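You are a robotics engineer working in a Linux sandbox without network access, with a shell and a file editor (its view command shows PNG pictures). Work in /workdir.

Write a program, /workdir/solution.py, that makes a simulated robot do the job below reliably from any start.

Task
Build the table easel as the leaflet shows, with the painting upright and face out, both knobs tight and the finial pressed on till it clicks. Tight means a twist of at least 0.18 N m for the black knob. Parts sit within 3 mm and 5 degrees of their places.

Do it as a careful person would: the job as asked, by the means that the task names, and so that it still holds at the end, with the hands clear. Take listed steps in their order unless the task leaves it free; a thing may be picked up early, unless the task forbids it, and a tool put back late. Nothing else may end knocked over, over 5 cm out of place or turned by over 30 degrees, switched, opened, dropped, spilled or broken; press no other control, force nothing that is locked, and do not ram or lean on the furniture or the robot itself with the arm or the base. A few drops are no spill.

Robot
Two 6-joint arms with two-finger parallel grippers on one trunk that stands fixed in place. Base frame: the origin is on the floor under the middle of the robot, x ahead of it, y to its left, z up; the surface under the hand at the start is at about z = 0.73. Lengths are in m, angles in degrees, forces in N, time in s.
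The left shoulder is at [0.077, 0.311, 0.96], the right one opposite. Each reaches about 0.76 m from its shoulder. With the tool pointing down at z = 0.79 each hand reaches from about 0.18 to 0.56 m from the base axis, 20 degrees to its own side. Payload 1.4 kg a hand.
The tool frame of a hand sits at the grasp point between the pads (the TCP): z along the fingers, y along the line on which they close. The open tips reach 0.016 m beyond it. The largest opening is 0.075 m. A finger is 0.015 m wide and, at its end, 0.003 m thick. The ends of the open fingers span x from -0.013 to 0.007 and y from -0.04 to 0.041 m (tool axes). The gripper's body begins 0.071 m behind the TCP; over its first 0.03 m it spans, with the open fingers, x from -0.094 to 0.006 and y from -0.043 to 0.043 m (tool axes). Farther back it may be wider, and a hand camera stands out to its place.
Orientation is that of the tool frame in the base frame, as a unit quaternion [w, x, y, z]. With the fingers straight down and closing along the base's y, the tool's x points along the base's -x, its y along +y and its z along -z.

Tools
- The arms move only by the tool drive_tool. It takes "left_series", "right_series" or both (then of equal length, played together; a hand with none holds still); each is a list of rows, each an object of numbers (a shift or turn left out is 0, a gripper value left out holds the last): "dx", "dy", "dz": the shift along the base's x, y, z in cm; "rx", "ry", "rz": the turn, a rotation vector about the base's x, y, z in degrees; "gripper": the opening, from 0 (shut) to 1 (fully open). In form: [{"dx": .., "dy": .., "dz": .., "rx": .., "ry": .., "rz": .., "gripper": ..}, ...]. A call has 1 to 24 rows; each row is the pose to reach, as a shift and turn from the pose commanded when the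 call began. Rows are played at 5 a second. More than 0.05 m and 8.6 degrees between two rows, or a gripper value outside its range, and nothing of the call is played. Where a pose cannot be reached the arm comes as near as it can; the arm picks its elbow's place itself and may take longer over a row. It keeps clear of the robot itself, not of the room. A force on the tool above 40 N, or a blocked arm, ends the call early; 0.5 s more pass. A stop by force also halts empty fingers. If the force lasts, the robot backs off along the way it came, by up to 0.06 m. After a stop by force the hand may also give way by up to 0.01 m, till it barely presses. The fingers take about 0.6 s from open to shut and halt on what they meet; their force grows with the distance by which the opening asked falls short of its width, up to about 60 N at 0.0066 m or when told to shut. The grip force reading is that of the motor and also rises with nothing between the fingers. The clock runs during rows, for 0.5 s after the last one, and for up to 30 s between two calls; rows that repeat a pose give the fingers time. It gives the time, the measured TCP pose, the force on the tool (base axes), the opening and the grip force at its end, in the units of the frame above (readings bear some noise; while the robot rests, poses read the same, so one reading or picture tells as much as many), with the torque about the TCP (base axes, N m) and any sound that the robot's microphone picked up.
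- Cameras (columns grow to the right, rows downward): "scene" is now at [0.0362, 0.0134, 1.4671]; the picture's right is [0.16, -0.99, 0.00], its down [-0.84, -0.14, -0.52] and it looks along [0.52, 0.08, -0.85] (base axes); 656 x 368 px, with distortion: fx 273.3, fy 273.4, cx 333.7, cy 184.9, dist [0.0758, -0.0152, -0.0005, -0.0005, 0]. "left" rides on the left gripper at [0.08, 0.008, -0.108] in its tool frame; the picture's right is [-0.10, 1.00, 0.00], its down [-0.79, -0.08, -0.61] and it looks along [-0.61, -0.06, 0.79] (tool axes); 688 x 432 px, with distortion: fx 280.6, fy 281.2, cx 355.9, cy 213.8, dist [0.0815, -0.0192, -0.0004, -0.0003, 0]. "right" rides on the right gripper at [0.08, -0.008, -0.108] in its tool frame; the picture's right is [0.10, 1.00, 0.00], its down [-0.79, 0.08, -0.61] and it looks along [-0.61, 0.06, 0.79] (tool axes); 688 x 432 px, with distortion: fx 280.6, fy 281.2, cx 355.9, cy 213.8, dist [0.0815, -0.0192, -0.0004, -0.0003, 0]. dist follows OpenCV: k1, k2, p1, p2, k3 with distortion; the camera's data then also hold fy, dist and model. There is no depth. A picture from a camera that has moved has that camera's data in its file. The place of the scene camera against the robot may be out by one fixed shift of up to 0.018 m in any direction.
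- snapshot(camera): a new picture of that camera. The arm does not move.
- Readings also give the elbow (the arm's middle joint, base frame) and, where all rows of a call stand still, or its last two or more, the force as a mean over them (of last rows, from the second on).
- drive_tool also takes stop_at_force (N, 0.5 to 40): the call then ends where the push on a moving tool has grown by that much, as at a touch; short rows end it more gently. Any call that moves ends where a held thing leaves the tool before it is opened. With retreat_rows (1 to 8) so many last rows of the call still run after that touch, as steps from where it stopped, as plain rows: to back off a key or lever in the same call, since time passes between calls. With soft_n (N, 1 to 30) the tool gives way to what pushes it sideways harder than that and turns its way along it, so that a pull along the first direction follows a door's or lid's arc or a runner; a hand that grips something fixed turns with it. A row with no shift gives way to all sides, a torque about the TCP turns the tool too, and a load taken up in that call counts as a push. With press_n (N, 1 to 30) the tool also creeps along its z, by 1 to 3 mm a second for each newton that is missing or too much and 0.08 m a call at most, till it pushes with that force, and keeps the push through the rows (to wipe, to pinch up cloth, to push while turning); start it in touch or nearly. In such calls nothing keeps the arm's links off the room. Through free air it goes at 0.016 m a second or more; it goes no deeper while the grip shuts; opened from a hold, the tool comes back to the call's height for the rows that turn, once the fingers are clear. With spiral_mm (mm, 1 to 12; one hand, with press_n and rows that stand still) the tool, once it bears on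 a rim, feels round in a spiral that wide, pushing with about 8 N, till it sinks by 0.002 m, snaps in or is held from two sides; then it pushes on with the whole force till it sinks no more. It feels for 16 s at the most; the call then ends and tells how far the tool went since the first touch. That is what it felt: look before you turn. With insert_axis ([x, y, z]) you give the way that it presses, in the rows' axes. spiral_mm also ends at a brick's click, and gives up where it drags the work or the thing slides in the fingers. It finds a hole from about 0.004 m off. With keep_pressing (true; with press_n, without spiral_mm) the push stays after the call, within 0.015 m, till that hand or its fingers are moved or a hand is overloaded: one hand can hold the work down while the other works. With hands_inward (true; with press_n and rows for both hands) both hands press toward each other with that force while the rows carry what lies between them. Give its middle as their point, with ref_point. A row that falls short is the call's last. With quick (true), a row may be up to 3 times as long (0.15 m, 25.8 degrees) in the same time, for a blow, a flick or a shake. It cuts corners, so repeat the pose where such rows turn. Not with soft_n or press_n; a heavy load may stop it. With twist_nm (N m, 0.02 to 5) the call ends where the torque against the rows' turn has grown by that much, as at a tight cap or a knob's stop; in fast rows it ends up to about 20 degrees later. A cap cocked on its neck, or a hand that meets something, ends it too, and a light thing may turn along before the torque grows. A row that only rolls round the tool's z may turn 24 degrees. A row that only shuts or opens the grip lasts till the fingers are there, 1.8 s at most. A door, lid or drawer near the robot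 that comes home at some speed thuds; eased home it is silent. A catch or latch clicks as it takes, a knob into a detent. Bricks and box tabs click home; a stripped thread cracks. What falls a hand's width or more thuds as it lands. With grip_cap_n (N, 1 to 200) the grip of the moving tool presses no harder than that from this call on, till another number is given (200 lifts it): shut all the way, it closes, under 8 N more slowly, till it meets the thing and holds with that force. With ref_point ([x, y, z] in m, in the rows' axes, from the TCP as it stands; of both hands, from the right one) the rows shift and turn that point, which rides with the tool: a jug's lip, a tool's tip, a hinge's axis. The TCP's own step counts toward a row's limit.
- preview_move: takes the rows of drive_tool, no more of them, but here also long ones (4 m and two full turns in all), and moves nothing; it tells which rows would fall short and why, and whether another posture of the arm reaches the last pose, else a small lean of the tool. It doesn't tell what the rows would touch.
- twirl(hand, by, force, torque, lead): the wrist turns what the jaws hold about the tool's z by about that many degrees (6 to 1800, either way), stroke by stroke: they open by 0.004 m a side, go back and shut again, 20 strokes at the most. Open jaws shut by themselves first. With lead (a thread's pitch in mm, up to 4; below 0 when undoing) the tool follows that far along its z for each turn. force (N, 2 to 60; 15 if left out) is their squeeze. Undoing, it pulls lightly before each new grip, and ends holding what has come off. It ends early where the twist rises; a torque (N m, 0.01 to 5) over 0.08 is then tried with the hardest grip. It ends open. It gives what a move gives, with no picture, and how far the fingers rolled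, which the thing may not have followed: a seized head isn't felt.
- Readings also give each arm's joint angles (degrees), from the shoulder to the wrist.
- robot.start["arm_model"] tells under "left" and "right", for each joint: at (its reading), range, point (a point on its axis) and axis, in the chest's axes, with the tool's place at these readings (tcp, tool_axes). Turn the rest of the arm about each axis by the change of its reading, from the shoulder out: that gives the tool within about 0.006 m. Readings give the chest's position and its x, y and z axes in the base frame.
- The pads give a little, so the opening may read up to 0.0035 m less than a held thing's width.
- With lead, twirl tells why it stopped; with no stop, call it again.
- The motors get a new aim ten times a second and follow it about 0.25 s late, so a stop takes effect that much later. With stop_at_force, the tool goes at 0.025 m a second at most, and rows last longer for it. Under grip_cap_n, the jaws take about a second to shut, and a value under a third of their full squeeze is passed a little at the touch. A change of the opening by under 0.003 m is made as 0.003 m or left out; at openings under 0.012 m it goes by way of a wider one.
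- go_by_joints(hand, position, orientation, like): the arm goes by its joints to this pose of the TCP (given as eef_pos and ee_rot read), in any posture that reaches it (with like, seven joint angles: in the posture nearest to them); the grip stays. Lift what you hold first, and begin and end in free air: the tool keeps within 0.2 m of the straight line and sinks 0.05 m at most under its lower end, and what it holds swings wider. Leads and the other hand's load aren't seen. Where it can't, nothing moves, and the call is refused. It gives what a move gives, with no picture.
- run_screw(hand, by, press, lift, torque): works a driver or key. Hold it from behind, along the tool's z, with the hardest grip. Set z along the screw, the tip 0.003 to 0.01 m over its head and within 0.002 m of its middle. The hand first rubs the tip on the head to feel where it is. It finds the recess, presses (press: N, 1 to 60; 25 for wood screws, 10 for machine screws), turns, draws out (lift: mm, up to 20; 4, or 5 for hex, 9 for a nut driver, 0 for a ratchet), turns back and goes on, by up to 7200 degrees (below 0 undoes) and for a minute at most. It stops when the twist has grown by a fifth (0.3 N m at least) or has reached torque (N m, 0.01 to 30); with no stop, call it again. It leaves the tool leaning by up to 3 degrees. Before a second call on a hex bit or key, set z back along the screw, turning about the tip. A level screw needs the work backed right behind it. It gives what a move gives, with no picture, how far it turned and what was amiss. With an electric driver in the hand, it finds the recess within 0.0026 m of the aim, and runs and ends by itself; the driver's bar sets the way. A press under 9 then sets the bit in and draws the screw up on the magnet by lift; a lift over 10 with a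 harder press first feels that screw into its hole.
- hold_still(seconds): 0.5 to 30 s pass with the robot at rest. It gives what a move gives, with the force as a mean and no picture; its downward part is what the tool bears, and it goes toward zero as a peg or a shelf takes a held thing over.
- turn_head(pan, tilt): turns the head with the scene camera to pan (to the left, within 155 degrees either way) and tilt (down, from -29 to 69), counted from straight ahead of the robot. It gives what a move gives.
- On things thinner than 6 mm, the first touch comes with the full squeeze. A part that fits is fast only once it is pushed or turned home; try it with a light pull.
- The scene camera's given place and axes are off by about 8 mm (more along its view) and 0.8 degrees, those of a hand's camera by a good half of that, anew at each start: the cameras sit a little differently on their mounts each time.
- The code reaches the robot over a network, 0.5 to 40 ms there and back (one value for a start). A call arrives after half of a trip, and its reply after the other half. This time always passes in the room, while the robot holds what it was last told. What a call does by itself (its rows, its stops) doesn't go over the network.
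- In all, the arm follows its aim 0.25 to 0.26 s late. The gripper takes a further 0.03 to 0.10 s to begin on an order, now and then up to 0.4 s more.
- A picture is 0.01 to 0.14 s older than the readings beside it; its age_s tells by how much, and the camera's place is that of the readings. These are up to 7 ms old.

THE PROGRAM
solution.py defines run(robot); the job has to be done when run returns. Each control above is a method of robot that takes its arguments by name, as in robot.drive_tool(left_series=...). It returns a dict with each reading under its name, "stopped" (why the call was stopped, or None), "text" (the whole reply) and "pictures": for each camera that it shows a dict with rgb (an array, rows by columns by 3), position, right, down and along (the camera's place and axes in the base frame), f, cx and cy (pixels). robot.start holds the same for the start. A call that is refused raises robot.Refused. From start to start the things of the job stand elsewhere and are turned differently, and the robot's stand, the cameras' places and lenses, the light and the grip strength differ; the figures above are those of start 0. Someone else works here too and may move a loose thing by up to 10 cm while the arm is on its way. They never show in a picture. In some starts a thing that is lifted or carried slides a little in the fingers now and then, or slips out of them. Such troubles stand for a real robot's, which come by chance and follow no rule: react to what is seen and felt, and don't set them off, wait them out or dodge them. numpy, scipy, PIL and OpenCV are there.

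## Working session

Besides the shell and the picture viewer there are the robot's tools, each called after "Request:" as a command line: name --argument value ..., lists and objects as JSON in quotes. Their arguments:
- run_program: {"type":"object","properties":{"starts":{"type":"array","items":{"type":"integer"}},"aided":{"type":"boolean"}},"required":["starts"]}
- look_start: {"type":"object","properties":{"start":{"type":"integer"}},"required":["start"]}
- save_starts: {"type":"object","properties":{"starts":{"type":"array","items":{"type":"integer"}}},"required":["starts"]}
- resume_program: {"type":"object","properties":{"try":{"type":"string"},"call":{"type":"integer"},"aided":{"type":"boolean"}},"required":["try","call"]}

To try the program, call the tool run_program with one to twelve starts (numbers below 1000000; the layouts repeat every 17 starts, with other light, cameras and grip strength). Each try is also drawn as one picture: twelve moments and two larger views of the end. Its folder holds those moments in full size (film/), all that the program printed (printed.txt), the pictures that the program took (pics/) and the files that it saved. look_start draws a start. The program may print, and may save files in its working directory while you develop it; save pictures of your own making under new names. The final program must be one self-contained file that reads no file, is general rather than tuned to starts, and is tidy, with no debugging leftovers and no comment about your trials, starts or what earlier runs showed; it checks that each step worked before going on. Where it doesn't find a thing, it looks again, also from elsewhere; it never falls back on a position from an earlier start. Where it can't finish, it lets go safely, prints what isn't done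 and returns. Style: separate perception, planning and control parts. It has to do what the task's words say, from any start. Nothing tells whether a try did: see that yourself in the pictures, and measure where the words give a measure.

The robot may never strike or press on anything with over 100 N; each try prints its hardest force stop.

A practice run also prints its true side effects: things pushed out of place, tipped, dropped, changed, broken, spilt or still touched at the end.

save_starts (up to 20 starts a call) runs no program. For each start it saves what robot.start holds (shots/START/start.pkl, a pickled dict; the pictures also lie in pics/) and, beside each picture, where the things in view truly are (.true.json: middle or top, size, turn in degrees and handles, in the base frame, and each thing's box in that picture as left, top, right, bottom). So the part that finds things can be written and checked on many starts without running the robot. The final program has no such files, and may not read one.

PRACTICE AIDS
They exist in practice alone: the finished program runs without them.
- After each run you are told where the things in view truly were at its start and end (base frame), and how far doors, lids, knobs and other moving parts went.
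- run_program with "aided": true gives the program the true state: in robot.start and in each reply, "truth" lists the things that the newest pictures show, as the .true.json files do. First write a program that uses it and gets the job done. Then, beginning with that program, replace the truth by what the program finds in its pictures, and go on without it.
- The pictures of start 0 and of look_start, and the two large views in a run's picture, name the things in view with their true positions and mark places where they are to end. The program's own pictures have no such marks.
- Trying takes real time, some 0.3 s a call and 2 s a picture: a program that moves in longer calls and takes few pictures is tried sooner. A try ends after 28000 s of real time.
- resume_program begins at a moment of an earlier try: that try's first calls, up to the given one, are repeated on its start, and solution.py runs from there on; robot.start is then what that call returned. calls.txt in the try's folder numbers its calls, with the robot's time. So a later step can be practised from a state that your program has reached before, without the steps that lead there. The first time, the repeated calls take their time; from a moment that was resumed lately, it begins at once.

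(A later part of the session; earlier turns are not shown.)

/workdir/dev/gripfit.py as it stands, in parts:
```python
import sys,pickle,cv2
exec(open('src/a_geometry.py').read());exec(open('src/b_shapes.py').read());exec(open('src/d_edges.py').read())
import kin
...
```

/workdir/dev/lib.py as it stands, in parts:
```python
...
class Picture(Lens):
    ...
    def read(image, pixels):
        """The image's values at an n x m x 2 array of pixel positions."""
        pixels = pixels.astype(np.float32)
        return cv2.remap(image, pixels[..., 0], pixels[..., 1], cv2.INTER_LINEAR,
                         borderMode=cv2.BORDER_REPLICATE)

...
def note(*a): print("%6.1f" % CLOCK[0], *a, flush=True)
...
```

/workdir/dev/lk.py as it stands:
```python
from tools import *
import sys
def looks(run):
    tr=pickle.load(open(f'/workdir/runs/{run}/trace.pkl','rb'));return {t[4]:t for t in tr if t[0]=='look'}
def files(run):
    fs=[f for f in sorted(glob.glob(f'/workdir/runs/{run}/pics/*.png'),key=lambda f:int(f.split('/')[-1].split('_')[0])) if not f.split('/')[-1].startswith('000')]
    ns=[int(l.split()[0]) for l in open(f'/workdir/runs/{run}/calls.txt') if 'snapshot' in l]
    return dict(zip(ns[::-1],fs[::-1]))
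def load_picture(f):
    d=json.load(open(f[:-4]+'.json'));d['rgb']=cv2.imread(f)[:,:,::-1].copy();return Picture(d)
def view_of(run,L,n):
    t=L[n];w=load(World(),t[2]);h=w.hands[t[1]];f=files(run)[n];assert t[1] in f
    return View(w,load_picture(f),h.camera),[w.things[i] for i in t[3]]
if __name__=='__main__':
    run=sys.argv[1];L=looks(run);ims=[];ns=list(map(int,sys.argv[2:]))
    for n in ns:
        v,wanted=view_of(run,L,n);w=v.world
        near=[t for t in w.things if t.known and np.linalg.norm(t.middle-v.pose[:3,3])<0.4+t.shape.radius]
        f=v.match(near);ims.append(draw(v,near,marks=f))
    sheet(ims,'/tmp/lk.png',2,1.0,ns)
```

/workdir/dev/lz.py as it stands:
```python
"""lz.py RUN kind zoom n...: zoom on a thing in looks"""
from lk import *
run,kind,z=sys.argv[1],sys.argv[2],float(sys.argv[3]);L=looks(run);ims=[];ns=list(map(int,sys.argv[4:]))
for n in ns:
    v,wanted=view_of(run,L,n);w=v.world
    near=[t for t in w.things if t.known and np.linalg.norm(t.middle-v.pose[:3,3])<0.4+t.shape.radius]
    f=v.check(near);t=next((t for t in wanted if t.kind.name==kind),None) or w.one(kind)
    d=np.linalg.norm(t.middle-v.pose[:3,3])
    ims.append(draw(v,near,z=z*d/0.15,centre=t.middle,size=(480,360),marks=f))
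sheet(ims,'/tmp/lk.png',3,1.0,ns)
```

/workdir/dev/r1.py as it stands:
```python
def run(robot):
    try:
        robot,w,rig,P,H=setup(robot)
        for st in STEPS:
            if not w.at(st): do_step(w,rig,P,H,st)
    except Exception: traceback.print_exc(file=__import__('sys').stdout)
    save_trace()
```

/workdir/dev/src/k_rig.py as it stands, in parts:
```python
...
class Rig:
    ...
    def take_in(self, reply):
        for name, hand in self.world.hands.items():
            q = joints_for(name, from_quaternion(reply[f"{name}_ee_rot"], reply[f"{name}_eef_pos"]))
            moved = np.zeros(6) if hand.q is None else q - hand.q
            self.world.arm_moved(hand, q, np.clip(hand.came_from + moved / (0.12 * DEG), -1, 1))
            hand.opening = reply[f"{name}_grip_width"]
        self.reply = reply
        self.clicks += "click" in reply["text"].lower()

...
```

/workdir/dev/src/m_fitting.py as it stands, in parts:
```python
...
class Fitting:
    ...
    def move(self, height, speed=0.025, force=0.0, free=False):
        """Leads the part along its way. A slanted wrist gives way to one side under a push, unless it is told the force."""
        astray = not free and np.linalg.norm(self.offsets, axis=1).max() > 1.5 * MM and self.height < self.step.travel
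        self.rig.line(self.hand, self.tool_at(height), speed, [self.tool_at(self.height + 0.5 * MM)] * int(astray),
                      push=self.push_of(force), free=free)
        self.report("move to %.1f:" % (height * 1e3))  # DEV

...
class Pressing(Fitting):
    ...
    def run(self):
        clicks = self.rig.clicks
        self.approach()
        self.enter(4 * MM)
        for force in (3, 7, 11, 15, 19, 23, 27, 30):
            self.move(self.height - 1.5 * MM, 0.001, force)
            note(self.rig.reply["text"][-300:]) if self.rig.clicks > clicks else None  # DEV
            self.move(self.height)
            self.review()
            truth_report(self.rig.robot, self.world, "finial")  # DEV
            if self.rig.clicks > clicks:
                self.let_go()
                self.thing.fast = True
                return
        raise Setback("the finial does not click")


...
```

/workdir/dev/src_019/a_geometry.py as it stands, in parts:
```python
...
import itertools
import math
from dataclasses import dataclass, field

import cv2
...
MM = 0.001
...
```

Request:
run_program --starts '[1,7,2]' --aided true

```text
start 1: the program ran to its end; ended at 246 s after 125 calls; force stops 0; side effects: te finial is still touched; te base does not stay where it was left; picture: runs/020_start1/film.png
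truly, at the start (base frame, m): easel base middle [0.52, 0.063, 0.756], turned 80.0 degrees; easel upright middle [0.549, 0.236, 0.752], turned -86.0 degrees; stop peg middle [0.433, -0.109, 0.749], turned -90.0 degrees; brass collar middle [0.517, -0.147, 0.74], turned 167.0 degrees; easel upright middle [0.545, 0.289, 0.752], turned -86.0 degrees; stop peg middle [0.433, -0.159, 0.749], turned -90.0 degrees; brass collar middle [0.394, -0.249, 0.74], turned -120.0 degrees; easel mast middle [0.542, 0.345, 0.752], turned -86.0 degrees; easel ledge middle [0.595, 0.516, 0.752], turned 34.0 degrees; top rail middle [0.531, 0.408, 0.751], turned 4.0 degrees; landscape painting middle [0.533, -0.309, 0.791], turned 180.0 degrees; canvas holder middle [0.63, -0.139, 0.746], turned 90.0 degrees; black knob middle [0.485, -0.225, 0.744], turned -34.0 degrees; walnut finial middle [0.365, -0.392, 0.741], turned 95.0 degrees; shipping label middle [0.383, 0.661, 0.805], turned -90.0 degrees; fittings board middle [0.533, -0.209, 0.745], turned -90.0 degrees
truly, at the end (base frame, m): easel base middle [0.422, 0.058, 0.757], turned -167.0 degrees; easel upright middle [0.549, 0.236, 0.752], turned -86.0 degrees; stop peg middle [0.433, -0.109, 0.749], turned -90.0 degrees; brass collar middle [0.517, -0.147, 0.74], turned 167.0 degrees; easel upright middle [0.545, 0.289, 0.752], turned -86.0 degrees; stop peg middle [0.433, -0.159, 0.749], turned -90.0 degrees; brass collar middle [0.394, -0.249, 0.74], turned -120.0 degrees; easel mast middle [0.43, 0.035, 0.871], turned -167.0 degrees; easel ledge middle [0.595, 0.516, 0.752], turned 34.0 degrees; top rail middle [0.531, 0.408, 0.751], turned 4.0 degrees; landscape painting middle [0.533, -0.309, 0.791], turned 180.0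 degrees; canvas holder middle [0.63, -0.139, 0.746], turned 90.0 degrees; black knob middle [0.485, -0.225, 0.744], turned -34.0 degrees; walnut finial middle [0.438, 0.013, 1.003], turned -39.0 degrees; fittings board middle [0.533, -0.209, 0.745], turned -90.0 degrees; ribbed parts board middle [0.535, 0.363, 0.737], turned -86.0 degrees
ight #116 9 bad: [] [('finial', 0.61, '[-0.3 0.1 -0.0|0.0 0.2 0.0]'), ('mast', 0.69, '[-0.1 0.4 -0.3|0.1 -0.0 -0.0]')]
 231.0   look left #117 3 bad: [] [('finial', 0.74, '[0.5 -0.2 0.1|-0.3 -0.9 0.0]'), ('mast', 0.73, '[-0.1 -0.0 -0.0|-0.0 -0.0 -0.0]')]
 231.0   seen height 0.1 off [[-0.4, -0.2, -0.0]] rot [ 0.3  1.1 -0.2] sd 0.46 F [1.3, 6.3, 3.0] base [421.  59.] -167
 231.0   truth walnut finial [ -2.8   3.  227.7] -37.0 11
 235.0   move to -1.4: height -11.6 off [[5.1, -12.4, 0.1]] rot [-1.4 -2.3  1.8] sd 0.68 F [-3.1, -6.4, 20.0] base [421.  59.] -167
 238.1   move to -11.6: height -0.1 off [[-1.6, -1.1, -0.0]] rot [ 0.2  1.8 -0.3] sd 0.75 F [-1.7, 1.8, 6.4] base [421.  59.] -167
 238.1   look right #120 9 bad: [] [('finial', 0.7, '[-0.3 0.1 -0.1|0.0 0.2 -0.0]'), ('mast', 0.67, '[0.0 -0.6 -0.3|-0.0 -0.1 0.1]')]
 238.1   look left #121 3 bad: [] [('finial', 0.74, '[0.7 0.6 0.3|1.4 -0.9 -0.1]'), ('mast', 0.65, '[-0.2 0.0 -0.0|-0.0 -0.0 0.0]')]
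 238.1   seen height 0.5 off [[-0.5, -0.1, -0.0]] rot [ 1.7  1.2 -0.6] sd 1.49 F [-1.7, 1.8, 6.4] base [422.  59.] -167
 238.1   truth walnut finial [ -4.    2.1 228.5] -38.0 11
 242.4   move to -1.0: height -19.1 off [[8.1, -12.4, 0.1]] rot [-2.2 -3.2  2. ] sd 1.59 F [0.7, -1.8, 24.2] base [422.  59.] -167
 245.7   move to -19.1: height -1.7 off [[-4.1, -2.2, -0.0]] rot [-0.5  2.9 -0.3] sd 1.63 F [-2.2, -0.6, 6.4] base [422.  59.] -167
 245.7   look right #124 9 bad: [] [('finial', 0.75, '[-0.5 0.2 -0.1|0.2 -0.1 0.1]'), ('mast', 0.74, '[1.0 0.3 -1.8|0.4 -0.9 0.3]')]
 245.7   look left #125 3 bad: [] [('finial', 0.74, '[1.4 1.1 1.0|1.6 -3.2 -0.2]'), ('mast', 0.77, '[-0.2 0.1 0.8|0.0 0.0 -0.0]')]
 245.7   seen height 0.2 off [[-0.1, 0.6, -0.0]] rot [ 0.8  0.6 -0.7] sd 1.53 F [-2.2, -0.6, 6.4] base [422.  59.] -167
 245.7   truth walnut finial [ -5.5   0.2 229.2] -39.0 10
Traceback (most recent call last):
  File "solution.py", line 2779, in run
    if not w.at(st): do_step(w,rig,P,H,st)
                     ~~~~~~~^^^^^^^^^^^^^^
  File "solution.py", line 2761, in do_step
    try: return try_step(w,rig,P,H,st)
                ~~~~~~~~^^^^^^^^^^^^^^
  File "solution.py", line 2740, in try_step
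    t.width;checkpoint(rig,'holding '+st.name) ;FITTINGS.get(st.kind.name,Fitting)(H,st,t).run()
                                                ~~~~~~~~~~~~~~~~~~~~~~~~~~~~~~~~~~~~~~~~~~~~~~^^
  File "solution.py", line 2509, in run
    raise Setback("the finial does not click")
<run_path>.Setback: the finial does not click

start 7: the program ran to its end; ended at 230 s after 110 calls; force stops 0; side effects: none; picture: runs/020_start7/film.png
truly, at the start (base frame, m): easel base middle [0.513, 0.111, 0.756], turned 6.0 degrees; easel upright middle [0.53, 0.244, 0.752], turned -90.0 degrees; stop peg middle [0.433, -0.109, 0.749], turned -90.0 degrees; brass collar middle [0.374, -0.106, 0.734], turned 118.0 degrees; easel upright middle [0.53, 0.298, 0.752], turned -90.0 degrees; stop peg middle [0.433, -0.159, 0.749], turned -90.0 degrees; brass collar middle [0.466, -0.346, 0.74], turned 149.0 degrees; easel mast middle [0.531, 0.354, 0.752], turned -90.0 degrees; easel ledge middle [0.467, 0.509, 0.753], turned -166.0 degrees; top rail middle [0.525, 0.417, 0.751], turned 0.0 degrees; landscape painting middle [0.533, -0.309, 0.791], turned 180.0 degrees; canvas holder middle [0.63, -0.139, 0.746], turned 90.0 degrees; black knob middle [0.417, -0.199, 0.744], turned 11.0 degrees; black knob middle [0.6, -0.226, 0.744], turned -96.0 degrees; walnut finial middle [0.54, -0.274, 0.747], turned 177.0 degrees; shipping label middle [0.383, 0.661, 0.805], turned -90.0 degrees
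truly, at the end (base frame, m): easel base middle [0.44, 0.061, 0.756], turned -168.0 degrees; easel upright middle [0.53, 0.244, 0.752], turned -90.0 degrees; stop peg middle [0.433, -0.109, 0.749], turned -90.0 degrees; brass collar middle [0.374, -0.106, 0.734], turned 118.0 degrees; easel upright middle [0.53, 0.298, 0.752], turned -90.0 degrees; stop peg middle [0.433, -0.159, 0.749], turned -90.0 degrees; brass collar middle [0.466, -0.346, 0.74], turned 149.0 degrees; easel mast middle [0.446, 0.037, 0.87], turned -168.0 degrees; easel ledge middle [0.467, 0.509, 0.753], turned -166.0 degrees; top rail middle [0.525, 0.417, 0.751], turned 0.0 degrees; landscape painting middle [0.533, -0.309, 0.791], turned 180.0 degrees; canvas holder middle [0.63, -0.139, 0.746], turned 90.0 degrees; black knob middle [0.417, -0.199, 0.744], turned 11.0 degrees; black knob middle [0.6, -0.226, 0.744], turned -96.0 degrees; walnut finial middle [0.54, -0.274, 0.747], turned 177.0 degrees; shipping label middle [0.383, 0.661, 0.805], turned -90.0 degrees
 sd 0.86 F [0.7, -0.1, 3.5] base [441.  61.] -168
 176.9   move to -2.0: height -0.2 off [[-0.9, 0.6, 0.0]] rot [ 0.2  0.3 -0.4] sd 1.04 F [0.5, 0.3, 3.9] base [441.  61.] -168
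 176.9   look right #81 11 bad: ['finial'] [('mast', 0.76, '[-0.0 -0.5 -0.3|0.0 0.0 -0.0]'), ('base', 0.79, '[0.1 -0.1 -0.2|0.0 -0.0 0.0]')]
 176.9   seen height -0.2 off [[-1.0, 0.1, -0.0]] rot [ 0.2  0.3 -0.5] sd 1.08 F [0.5, 0.3, 3.9] base [440.  61.] -168
 176.9   outlook 1.08 -> 0.75
 185.5   look right #84 7 bad: [] [('mast', 0.79, '[1.0 -1.0 0.4|-0.1 0.2 0.2]'), ('base', 0.8, '[0.2 -1.2 0.9|-0.0 0.1 0.1]')]
 185.5   seen height -0.5 off [[-0.2, 0.3, -0.0]] rot [ 0.3  0.6 -0.4] sd 0.67 F [1.3, -0.8, 3.8] base [441.  61.] -168
 188.9   look left #87 2 bad: [] [('mast', 0.82, '[-0.5 0.8 0.5|-0.3 -0.0 0.1]')]
 188.9   look right #88 7 bad: [] [('mast', 0.79, '[0.3 -0.7 0.0|-0.1 0.1 -0.2]')]
 188.9   placed [0.2 0.1 0.0|-0.4 0.0 -0.2]
 188.9   truth easel mast [-0.9  1.  94.3] -168.0 11
 188.9 CHECKPOINT 88 mast
 188.9 STEP finial
 188.9  route finial 5.7 right goal [ -0. -12.  11.] [ 0.    0.92 -0.38] [1. 0. 0.] [0.45 0.02 0.98]
 199.1   look right #91 4 bad: [] [('finial', None, '[0.7 0.1 0.2|0.0 -0.1 -0.1]')]
 199.1 MISSING the finial is not where it was
 205.8 REFOUND {'name': 'walnut finial', 'centre': [0.54, -0.274, 0.747], 'size': [0.024, 0.024, 0.037], 'yaw': 177.0, 'tilt': 83, 'foot_top_z': [0.733, 0.761]}
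 205.8 STEP finial
 205.8  route finial 5.7 right goal [ -0. -12.  11.] [ 0.    0.92 -0.38] [1. 0. 0.] [0.45 0.02 0.98]
 212.4   look right #99 4 bad: [] [('finial', None, '[0.5 0.2 -0.2|-0.1 -0.1 -0.1]')]
 212.4 MISSING the finial is not where it was
 217.7 REFOUND {'name': 'walnut finial', 'centre': [0.54, -0.274, 0.747], 'size': [0.024, 0.024, 0.037], 'yaw': 177.0, 'tilt': 83, 'foot_top_z': [0.733, 0.761]}
 217.7 STEP finial
 217.7  route finial 5.7 right goal [ -0. -12.  11.] [ 0.    0.92 -0.38] [1. 0. 0.] [0.45 0.02 0.98]
 223.4   look right #105 3 bad: [] [('finial', None, '[0.2 0.6 0.4|0.0 0.0 -0.0]')]
 223.4 MISSING the finial is not where it was
 229.6 REFOUND {'name': 'walnut finial', 'centre': [0.54, -0.274, 0.747], 'size': [0.024, 0.024, 0.037], 'yaw': 177.0, 'tilt': 83, 'foot_top_z': [0.733, 0.761]}
Traceback (most recent call last):
  File "solution.py", line 2779, in run
    if not w.at(st): do_step(w,rig,P,H,st)
                     ~~~~~~~^^^^^^^^^^^^^^
  File "solution.py", line 2763, in do_step
    raise Setback('gave up')
<run_path>.Setback: gave up

start 2: the program ran to its end; ended at 263 s after 124 calls; force stops 0; side effects: none; picture: runs/020_start2/film.png
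truly, at the start (base frame, m): easel base middle [0.532, 0.004, 0.756], turned 9.0 degrees; easel upright middle [0.588, 0.183, 0.752], turned -90.0 degrees; stop peg middle [0.483, -0.159, 0.749], turned -90.0 degrees; brass collar middle [0.542, -0.262, 0.74], turned 96.0 degrees; easel upright middle [0.588, 0.237, 0.752], turned -90.0 degrees; stop peg middle [0.483, -0.209, 0.749], turned -90.0 degrees; brass collar middle [0.423, -0.34, 0.734], turned -17.0 degrees; easel mast middle [0.589, 0.293, 0.752], turned -90.0 degrees; easel ledge middle [0.525, 0.456, 0.753], turned 159.0 degrees; top rail middle [0.583, 0.356, 0.751], turned 0.0 degrees; landscape painting middle [0.583, -0.359, 0.791], turned 180.0 degrees; canvas holder middle [0.68, -0.189, 0.746], turned 90.0 degrees; black knob middle [0.556, -0.139, 0.744], turned 26.0 degrees; black knob middle [0.651, -0.253, 0.744], turned -123.0 degrees; walnut finial middle [0.591, -0.285, 0.747], turned -3.0 degrees; shipping label middle [0.433, 0.611, 0.805], turned -90.0 degrees
truly, at the end (base frame, m): easel base middle [0.438, 0.029, 0.756], turned 168.0 degrees; easel upright middle [0.588, 0.183, 0.752], turned -90.0 degrees; stop peg middle [0.483, -0.159, 0.749], turned -90.0 degrees; brass collar middle [0.542, -0.262, 0.74], turned 96.0 degrees; easel upright middle [0.588, 0.237, 0.752], turned -90.0 degrees; stop peg middle [0.483, -0.209, 0.749], turned -90.0 degrees; brass collar middle [0.423, -0.34, 0.734], turned -17.0 degrees; easel mast middle [0.433, 0.004, 0.87], turned 168.0 degrees; easel ledge middle [0.525, 0.456, 0.753], turned 159.0 degrees; top rail middle [0.583, 0.356, 0.751], turned 0.0 degrees; landscape painting middle [0.583, -0.359, 0.791], turned 180.0 degrees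; canvas holder middle [0.68, -0.189, 0.746], turned 90.0 degrees; black knob middle [0.556, -0.139, 0.744], turned 26.0 degrees; black knob middle [0.651, -0.253, 0.744], turned -123.0 degrees; walnut finial middle [0.591, -0.285, 0.747], turned -3.0 degrees; shipping label middle [0.433, 0.611, 0.805], turned -90.0 degrees
213.7   seen height 25.9 off [[-0.0, -0.0, -0.0]] rot [ 0.  -0.2 -0.2] sd 1.04 F [-0.1, 1.4, 3.3] base [438.  29.] 168
 216.0   move to -2.0: height 0.3 off [[0.8, -0.5, 0.0]] rot [ 0.  -0.1  0. ] sd 1.23 F [-0.1, -0.7, 5.6] base [438.  29.] 168
 216.0   look right #98 11 bad: [] [('mast', 0.7, '[-0.1 0.0 0.1|-0.0 -0.0 0.0]'), ('base', 0.79, '[-0.3 -0.7 0.6|-0.1 0.0 -0.0]')]
 216.0   look left #99 6 bad: [] [('mast', 0.78, '[-1.1 -0.0 -0.1|-0.0 0.3 -0.2]'), ('base', 0.81, '[0.1 0.1 -0.1|0.0 -0.0 0.0]')]
 216.0   seen height -0.1 off [[-0.1, 0.2, -0.0]] rot [ 0.   0.1 -0.1] sd 0.68 F [-0.1, -0.7, 5.6] base [438.  29.] 168
 220.5   look right #102 9 bad: [] [('mast', 0.81, '[-0.7 -0.3 0.3|-0.5 -0.2 0.2]')]
 220.5   look left #103 6 bad: [] [('mast', 0.81, '[0.2 0.1 -0.1|0.0 0.4 0.0]')]
 220.5   placed [-0.0 0.1 -0.1|-0.4 0.1 0.3]
 220.5   truth easel mast [-0.3  1.7 94.4] 168.0 11
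 220.5 CHECKPOINT 103 mast
 220.5 STEP finial
 220.5  route finial 3.9 right goal [ -3. -12.  26.] [ 0.26  0.96 -0.13] [-0.97  0.26 -0.  ] [ 0.43 -0.01  0.98]
 234.4   look right #107 7 bad: ['finial'] [('finial', 0.0, '[0.2 0.1 -0.1|0.1 0.0 -0.1]')]
 234.4 MISSING the finial is not where it was
 240.9 REFOUND {'name': 'walnut finial', 'centre': [0.591, -0.285, 0.747], 'size': [0.024, 0.024, 0.037], 'yaw': -3.0, 'tilt': 83, 'foot_top_z': [0.733, 0.761]}
 240.9 STEP finial
 240.9  route finial 2.7 right goal [ -3. -11.  31.] [ 0.22  0.84 -0.5 ] [-0.97  0.26 -0.  ] [ 0.43 -0.01  0.98]
 246.0   look right #114 8 bad: ['finial', 'painting'] [('finial', 0.0, '[-0.0 -0.3 -0.0|0.0 0.1 -0.1]')]
 246.0 MISSING the finial is not where it was
 251.5 REFOUND {'name': 'walnut finial', 'centre': [0.591, -0.285, 0.747], 'size': [0.024, 0.024, 0.037], 'yaw': -3.0, 'tilt': 83, 'foot_top_z': [0.733, 0.761]}
 251.5 STEP finial
 251.5  route finial 2.7 right goal [ -3. -11.  31.] [ 0.22  0.84 -0.5 ] [-0.97  0.26 -0.  ] [ 0.43 -0.01  0.98]
 256.9   look right #120 8 bad: ['finial', 'painting'] [('finial', 0.0, '[0.2 0.1 -0.2|0.0 0.1 -0.1]')]
 256.9 MISSING the finial is not where it was
 262.6 REFOUND {'name': 'walnut finial', 'centre': [0.591, -0.285, 0.747], 'size': [0.024, 0.024, 0.037], 'yaw': -3.0, 'tilt': 83, 'foot_top_z': [0.733, 0.761]}
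Traceback (most recent call last):
  File "solution.py", line 2779, in run
    if not w.at(st): do_step(w,rig,P,H,st)
                     ~~~~~~~^^^^^^^^^^^^^^
  File "solution.py", line 2763, in do_step
    raise Setback('gave up')
<run_path>.Setback: gave up
```

```bash
cd /workdir && awk '/STEP finial/,0' runs/020_start1/printed.txt | grep -v "look\|outlook" | cut -c1-165 | head -60; cd dev; python lz.py 020_start7 finial 2 91 99 105; cp /tmp/lk.png /tmp/a.png; python lz.py 020_start2 finial 2 107 114 120; python -c "
import cv2,numpy as np
cv2.imwrite('/tmp/lk.png',np.r_[cv2.imread('/tmp/a.png'),cv2.imread('/tmp/lk.png')])"
```

```text
 154.5 STEP finial
 154.5  route finial 3.5 right goal [-0. -8. 32.] [ 0.    0.79 -0.61] [1. 0. 0.] [0.43 0.01 0.98]
 170.4   reach [0.6 0.1 -0.3|0.1 0.1 -0.0]
 171.3   grip 0.0218 0.023600000000000003 52.1
 173.5  route finial 2.1 right goal [ 0. -8. 33.] [ 0.    0.79 -0.61] [ 1. -0.  0.] [0.43 0.01 0.98]
 173.5 CHECKPOINT 80 holding finial
 183.1   move to 23.0: height 24.0 off [[-0.5, 0.2, -0.0]] rot [-0.  -0.   0.1] sd 1.48 F [1.1, 0.0, 3.6] base [421.  58.] -168
 183.1   seen height 24.1 off [[-0.5, -0.0, -0.0]] rot [ 0.1 -0.1  0. ] sd 0.84 F [1.1, 0.0, 3.6] base [421.  58.] -168
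 187.5   seen height 25.9 off [[-0.5, -0.4, 0.0]] rot [0.4 0.4 0.2] sd 0.43 F [1.0, -1.0, 3.7] base [421.  58.] -168
 189.5   move to 17.0: height 16.8 off [[-0.3, 0.2, -0.0]] rot [ 0.1 -0.   0.1] sd 0.55 F [0.0, -0.5, 3.8] base [421.  58.] -168
 191.4   move to 7.0: height 9.0 off [[-0.7, 0.4, -0.0]] rot [-0.   0.1 -0. ] sd 0.62 F [0.4, -0.2, 3.4] base [421.  58.] -168
 191.4   seen height 9.0 off [[-0.5, 0.5, -0.0]] rot [-0.1  0.1 -0.2] sd 0.42 F [0.4, -0.2, 3.4] base [421.  59.] -167
 193.7   move to 2.0: height 2.4 off [[-0.7, 0.6, -0.0]] rot [-0.1  0.  -0.1] sd 0.53 F [0.9, 0.5, 3.3] base [421.  59.] -167
 193.7   seen height 2.4 off [[-0.3, 0.4, -0.0]] rot [-0.  -0.1 -0.1] sd 0.43 F [0.9, 0.5, 3.3] base [421.  58.] -167
 197.3   move to 0.9: height 1.3 off [[-0.9, -0.8, 0.0]] rot [-0.3  0.1  0. ] sd 0.48 F [2.2, 4.0, 5.3] base [421.  58.] -167
 198.9   move to 1.3: height 1.8 off [[-0.1, -0.4, 0.0]] rot [-0.1 -0.  -0. ] sd 0.58 F [1.4, 1.7, -0.7] base [421.  58.] -167
 198.9   seen height 1.4 off [[-0.1, 0.3, -0.0]] rot [0.4 0.3 0. ] sd 0.49 F [1.4, 1.7, -0.7] base [421.  59.] -167
 198.9   truth walnut finial [ -0.7   3.4 228.8] -36.0 11
 202.4   move to -0.1: height -2.1 off [[0.1, -1.7, 0.0]] rot [-0.4 -0.2  0.3] sd 0.60 F [-3.1, -7.5, 3.3] base [421.  59.] -167
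 204.7   move to -2.1: height 0.7 off [[0.1, -0.2, 0.0]] rot [ 0.1  0.4 -0.1] sd 0.63 F [-1.2, -4.0, 0.8] base [421.  59.] -167
 204.7   seen height 1.3 off [[-0.2, -0.3, 0.0]] rot [0.2 0.7 0. ] sd 0.46 F [-1.2, -4.0, 0.8] base [421.  59.] -167
 204.7   truth walnut finial [ -0.9   2.2 229.6] -36.0 11
 208.2   move to -0.2: height -3.7 off [[-0.7, -4.6, 0.0]] rot [-0.5 -0.6  0.7] sd 0.57 F [-3.8, -7.6, 7.7] base [421.  59.] -167
 210.6   move to -3.7: height 0.8 off [[-1.8, 0.2, -0.0]] rot [ 0.2  1.2 -0.1] sd 0.71 F [3.4, 8.3, 3.2] base [421.  59.] -167
 210.6   seen height 1.3 off [[-0.6, -1.1, 0.0]] rot [ 0.1  1.3 -0.1] sd 1.70 F [3.4, 8.3, 3.2] base [421.  59.] -167
 210.6   truth walnut finial [ -1.9   2.5 229.6] -37.0 11
 214.5   move to -0.2: height -5.1 off [[2.3, -6.3, 0.1]] rot [-1.2 -1.5  1. ] sd 1.76 F [-3.7, -5.6, 9.7] base [421.  59.] -167
 217.2   move to -5.1: height 0.6 off [[-1.8, -0.4, -0.0]] rot [-0.1  1.2 -0.2] sd 1.77 F [-1.8, 1.2, 3.2] base [421.  59.] -167
 217.2   seen height 1.5 off [[-0.9, -0.0, -0.0]] rot [-0.2  1.1  0.1] sd 0.50 F [-1.8, 1.2, 3.2] base [421.  59.] -167
 217.2   truth walnut finial [ -2.8   2.7 229.7] -37.0 11
 221.1   SOUND ['heard: snap']
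 221.1   move to 0.0: height -7.5 off [[1.4, -5.4, 0.0]] rot [-0.4 -1.2  0.4] sd 0.72 F [-2.3, -6.6, 15.8] base [421.  59.] -167
 223.8   move to -7.5: height 0.4 off [[-0.9, 0.8, -0.0]] rot [ 0.3  1.3 -0.1] sd 0.77 F [1.6, 5.7, 2.5] base [421.  59.] -167
 223.8   seen height 0.3 off [[-0.5, -0.0, -0.0]] rot [ 0.1  1.1 -0.1] sd 0.48 F [1.6, 5.7, 2.5] base [421.  59.] -167
 223.8   truth walnut finial [ -2.8   3.  227.7] -37.0 11
 227.9   move to -1.2: height -11.0 off [[3.3, -9.8, 0.1]] rot [-0.4 -1.7  1.4] sd 0.69 F [-5.6, -7.0, 21.5] base [421.  59.] -167
 231.0   move to -11.0: height -0.3 off [[-1.1, 0.1, -0.0]] rot [ 0.6  1.7 -0.3] sd 0.76 F [1.3, 6.3, 3.0] base [421.  59.] -167
 231.0   seen height 0.1 off [[-0.4, -0.2, -0.0]] rot [ 0.3  1.1 -0.2] sd 0.46 F [1.3, 6.3, 3.0] base [421.  59.] -167
 231.0   truth walnut finial [ -2.8   3.  227.7] -37.0 11
 235.0   move to -1.4: height -11.6 off [[5.1, -12.4, 0.1]] rot [-1.4 -2.3  1.8] sd 0.68 F [-3.1, -6.4, 20.0] base [421.  59.] -167
 238.1   move to -11.6: height -0.1 off [[-1.6, -1.1, -0.0]] rot [ 0.2  1.8 -0.3] sd 0.75 F [-1.7, 1.8, 6.4] base [421.  59.] -167
 238.1   seen height 0.5 off [[-0.5, -0.1, -0.0]] rot [ 1.7  1.2 -0.6] sd 1.49 F [-1.7, 1.8, 6.4] base [422.  59.] -167
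 238.1   truth walnut finial [ -4.    2.1 228.5] -38.0 11
 242.4   move to -1.0: height -19.1 off [[8.1, -12.4, 0.1]] rot [-2.2 -3.2  2. ] sd 1.59 F [0.7, -1.8, 24.2] base [422.  59.] -167
 245.7   move to -19.1: height -1.7 off [[-4.1, -2.2, -0.0]] rot [-0.5  2.9 -0.3] sd 1.63 F [-2.2, -0.6, 6.4] base [422.  59.] -167
 245.7   seen height 0.2 off [[-0.1, 0.6, -0.0]] rot [ 0.8  0.6 -0.7] sd 1.53 F [-2.2, -0.6, 6.4] base [422.  59.] -167
 245.7   truth walnut finial [ -5.5   0.2 229.2] -39.0 10
Traceback (most recent call last):
  File "solution.py", line 2779, in run
    if not w.at(st): do_step(w,rig,P,H,st)
                     ~~~~~~~^^^^^^^^^^^^^^
  File "solution.py", line 2761, in do_step
    try: return try_step(w,rig,P,H,st)
                ~~~~~~~~^^^^^^^^^^^^^^
  File "solution.py", line 2740, in try_step
    t.width;checkpoint(rig,'holding '+st.name) ;FITTINGS.get(st.kind.name,Fitting)(H,st,t).run()
                                                ~~~~~~~~~~~~~~~~~~~~~~~~~~~~~~~~~~~~~~~~~~~~~~^^
  File "solution.py", line 2509, in run
    raise Setback("the finial does not click")
<run_path>.Setback: the finial does not click
```

View /tmp/lk.png

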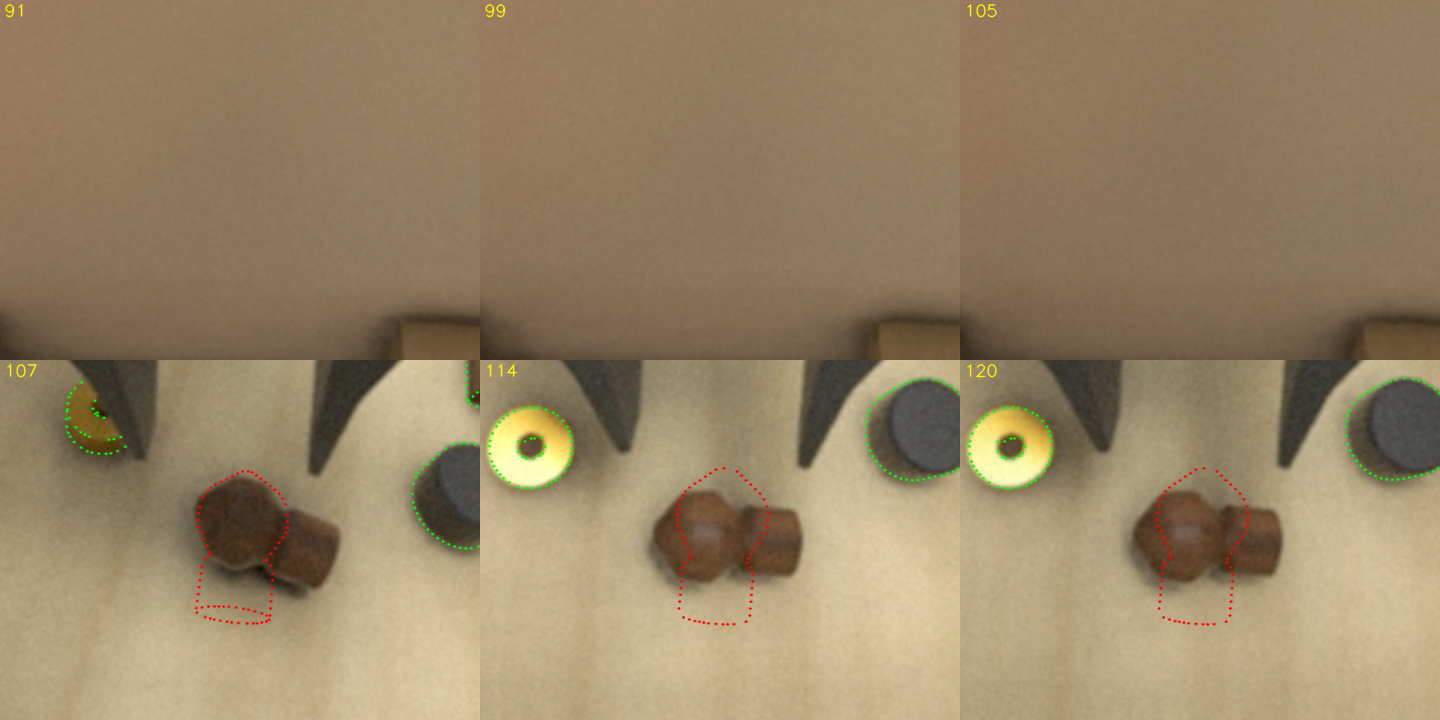

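```bash
cd /workdir/dev && python - <<'E'
def sub(f,a,b,n=1):
    s=open(f).read();assert s.count(a)>=1,(f,a);open(f,'w').write(s.replace(a,b,n))
sub('src/k_rig.py','''"click" in reply["text"].lower()''','''bool(re.search("heard.*(snap|click)", reply["text"]))''')
sub('src/a_geometry.py','import math\n','import math\nimport re\n')
sub('src/m_fitting.py','''        for force in (3, 7, 11, 15, 19, 23, 27, 30):
            self.move(self.height - 1.5 * MM, 0.001, force)
            note(self.rig.reply["text"][-300:]) if self.rig.clicks > clicks else None  # DEV
            self.move(self.height)
''','''        for force in (3, 3, 8, 14, 19, 23, 27, 31, 35):
            height = self.height
            self.move(max(height - 5 * MM, -MM), 0.003, force)
            self.move(min(height, max(self.height, 0.0)))
''')
E
sed -i 's/for st in STEPS:/for st in STEPS[:-1]:/' r1.py; python build.py exp1.py r1.py
```

```text
2632 lines
```

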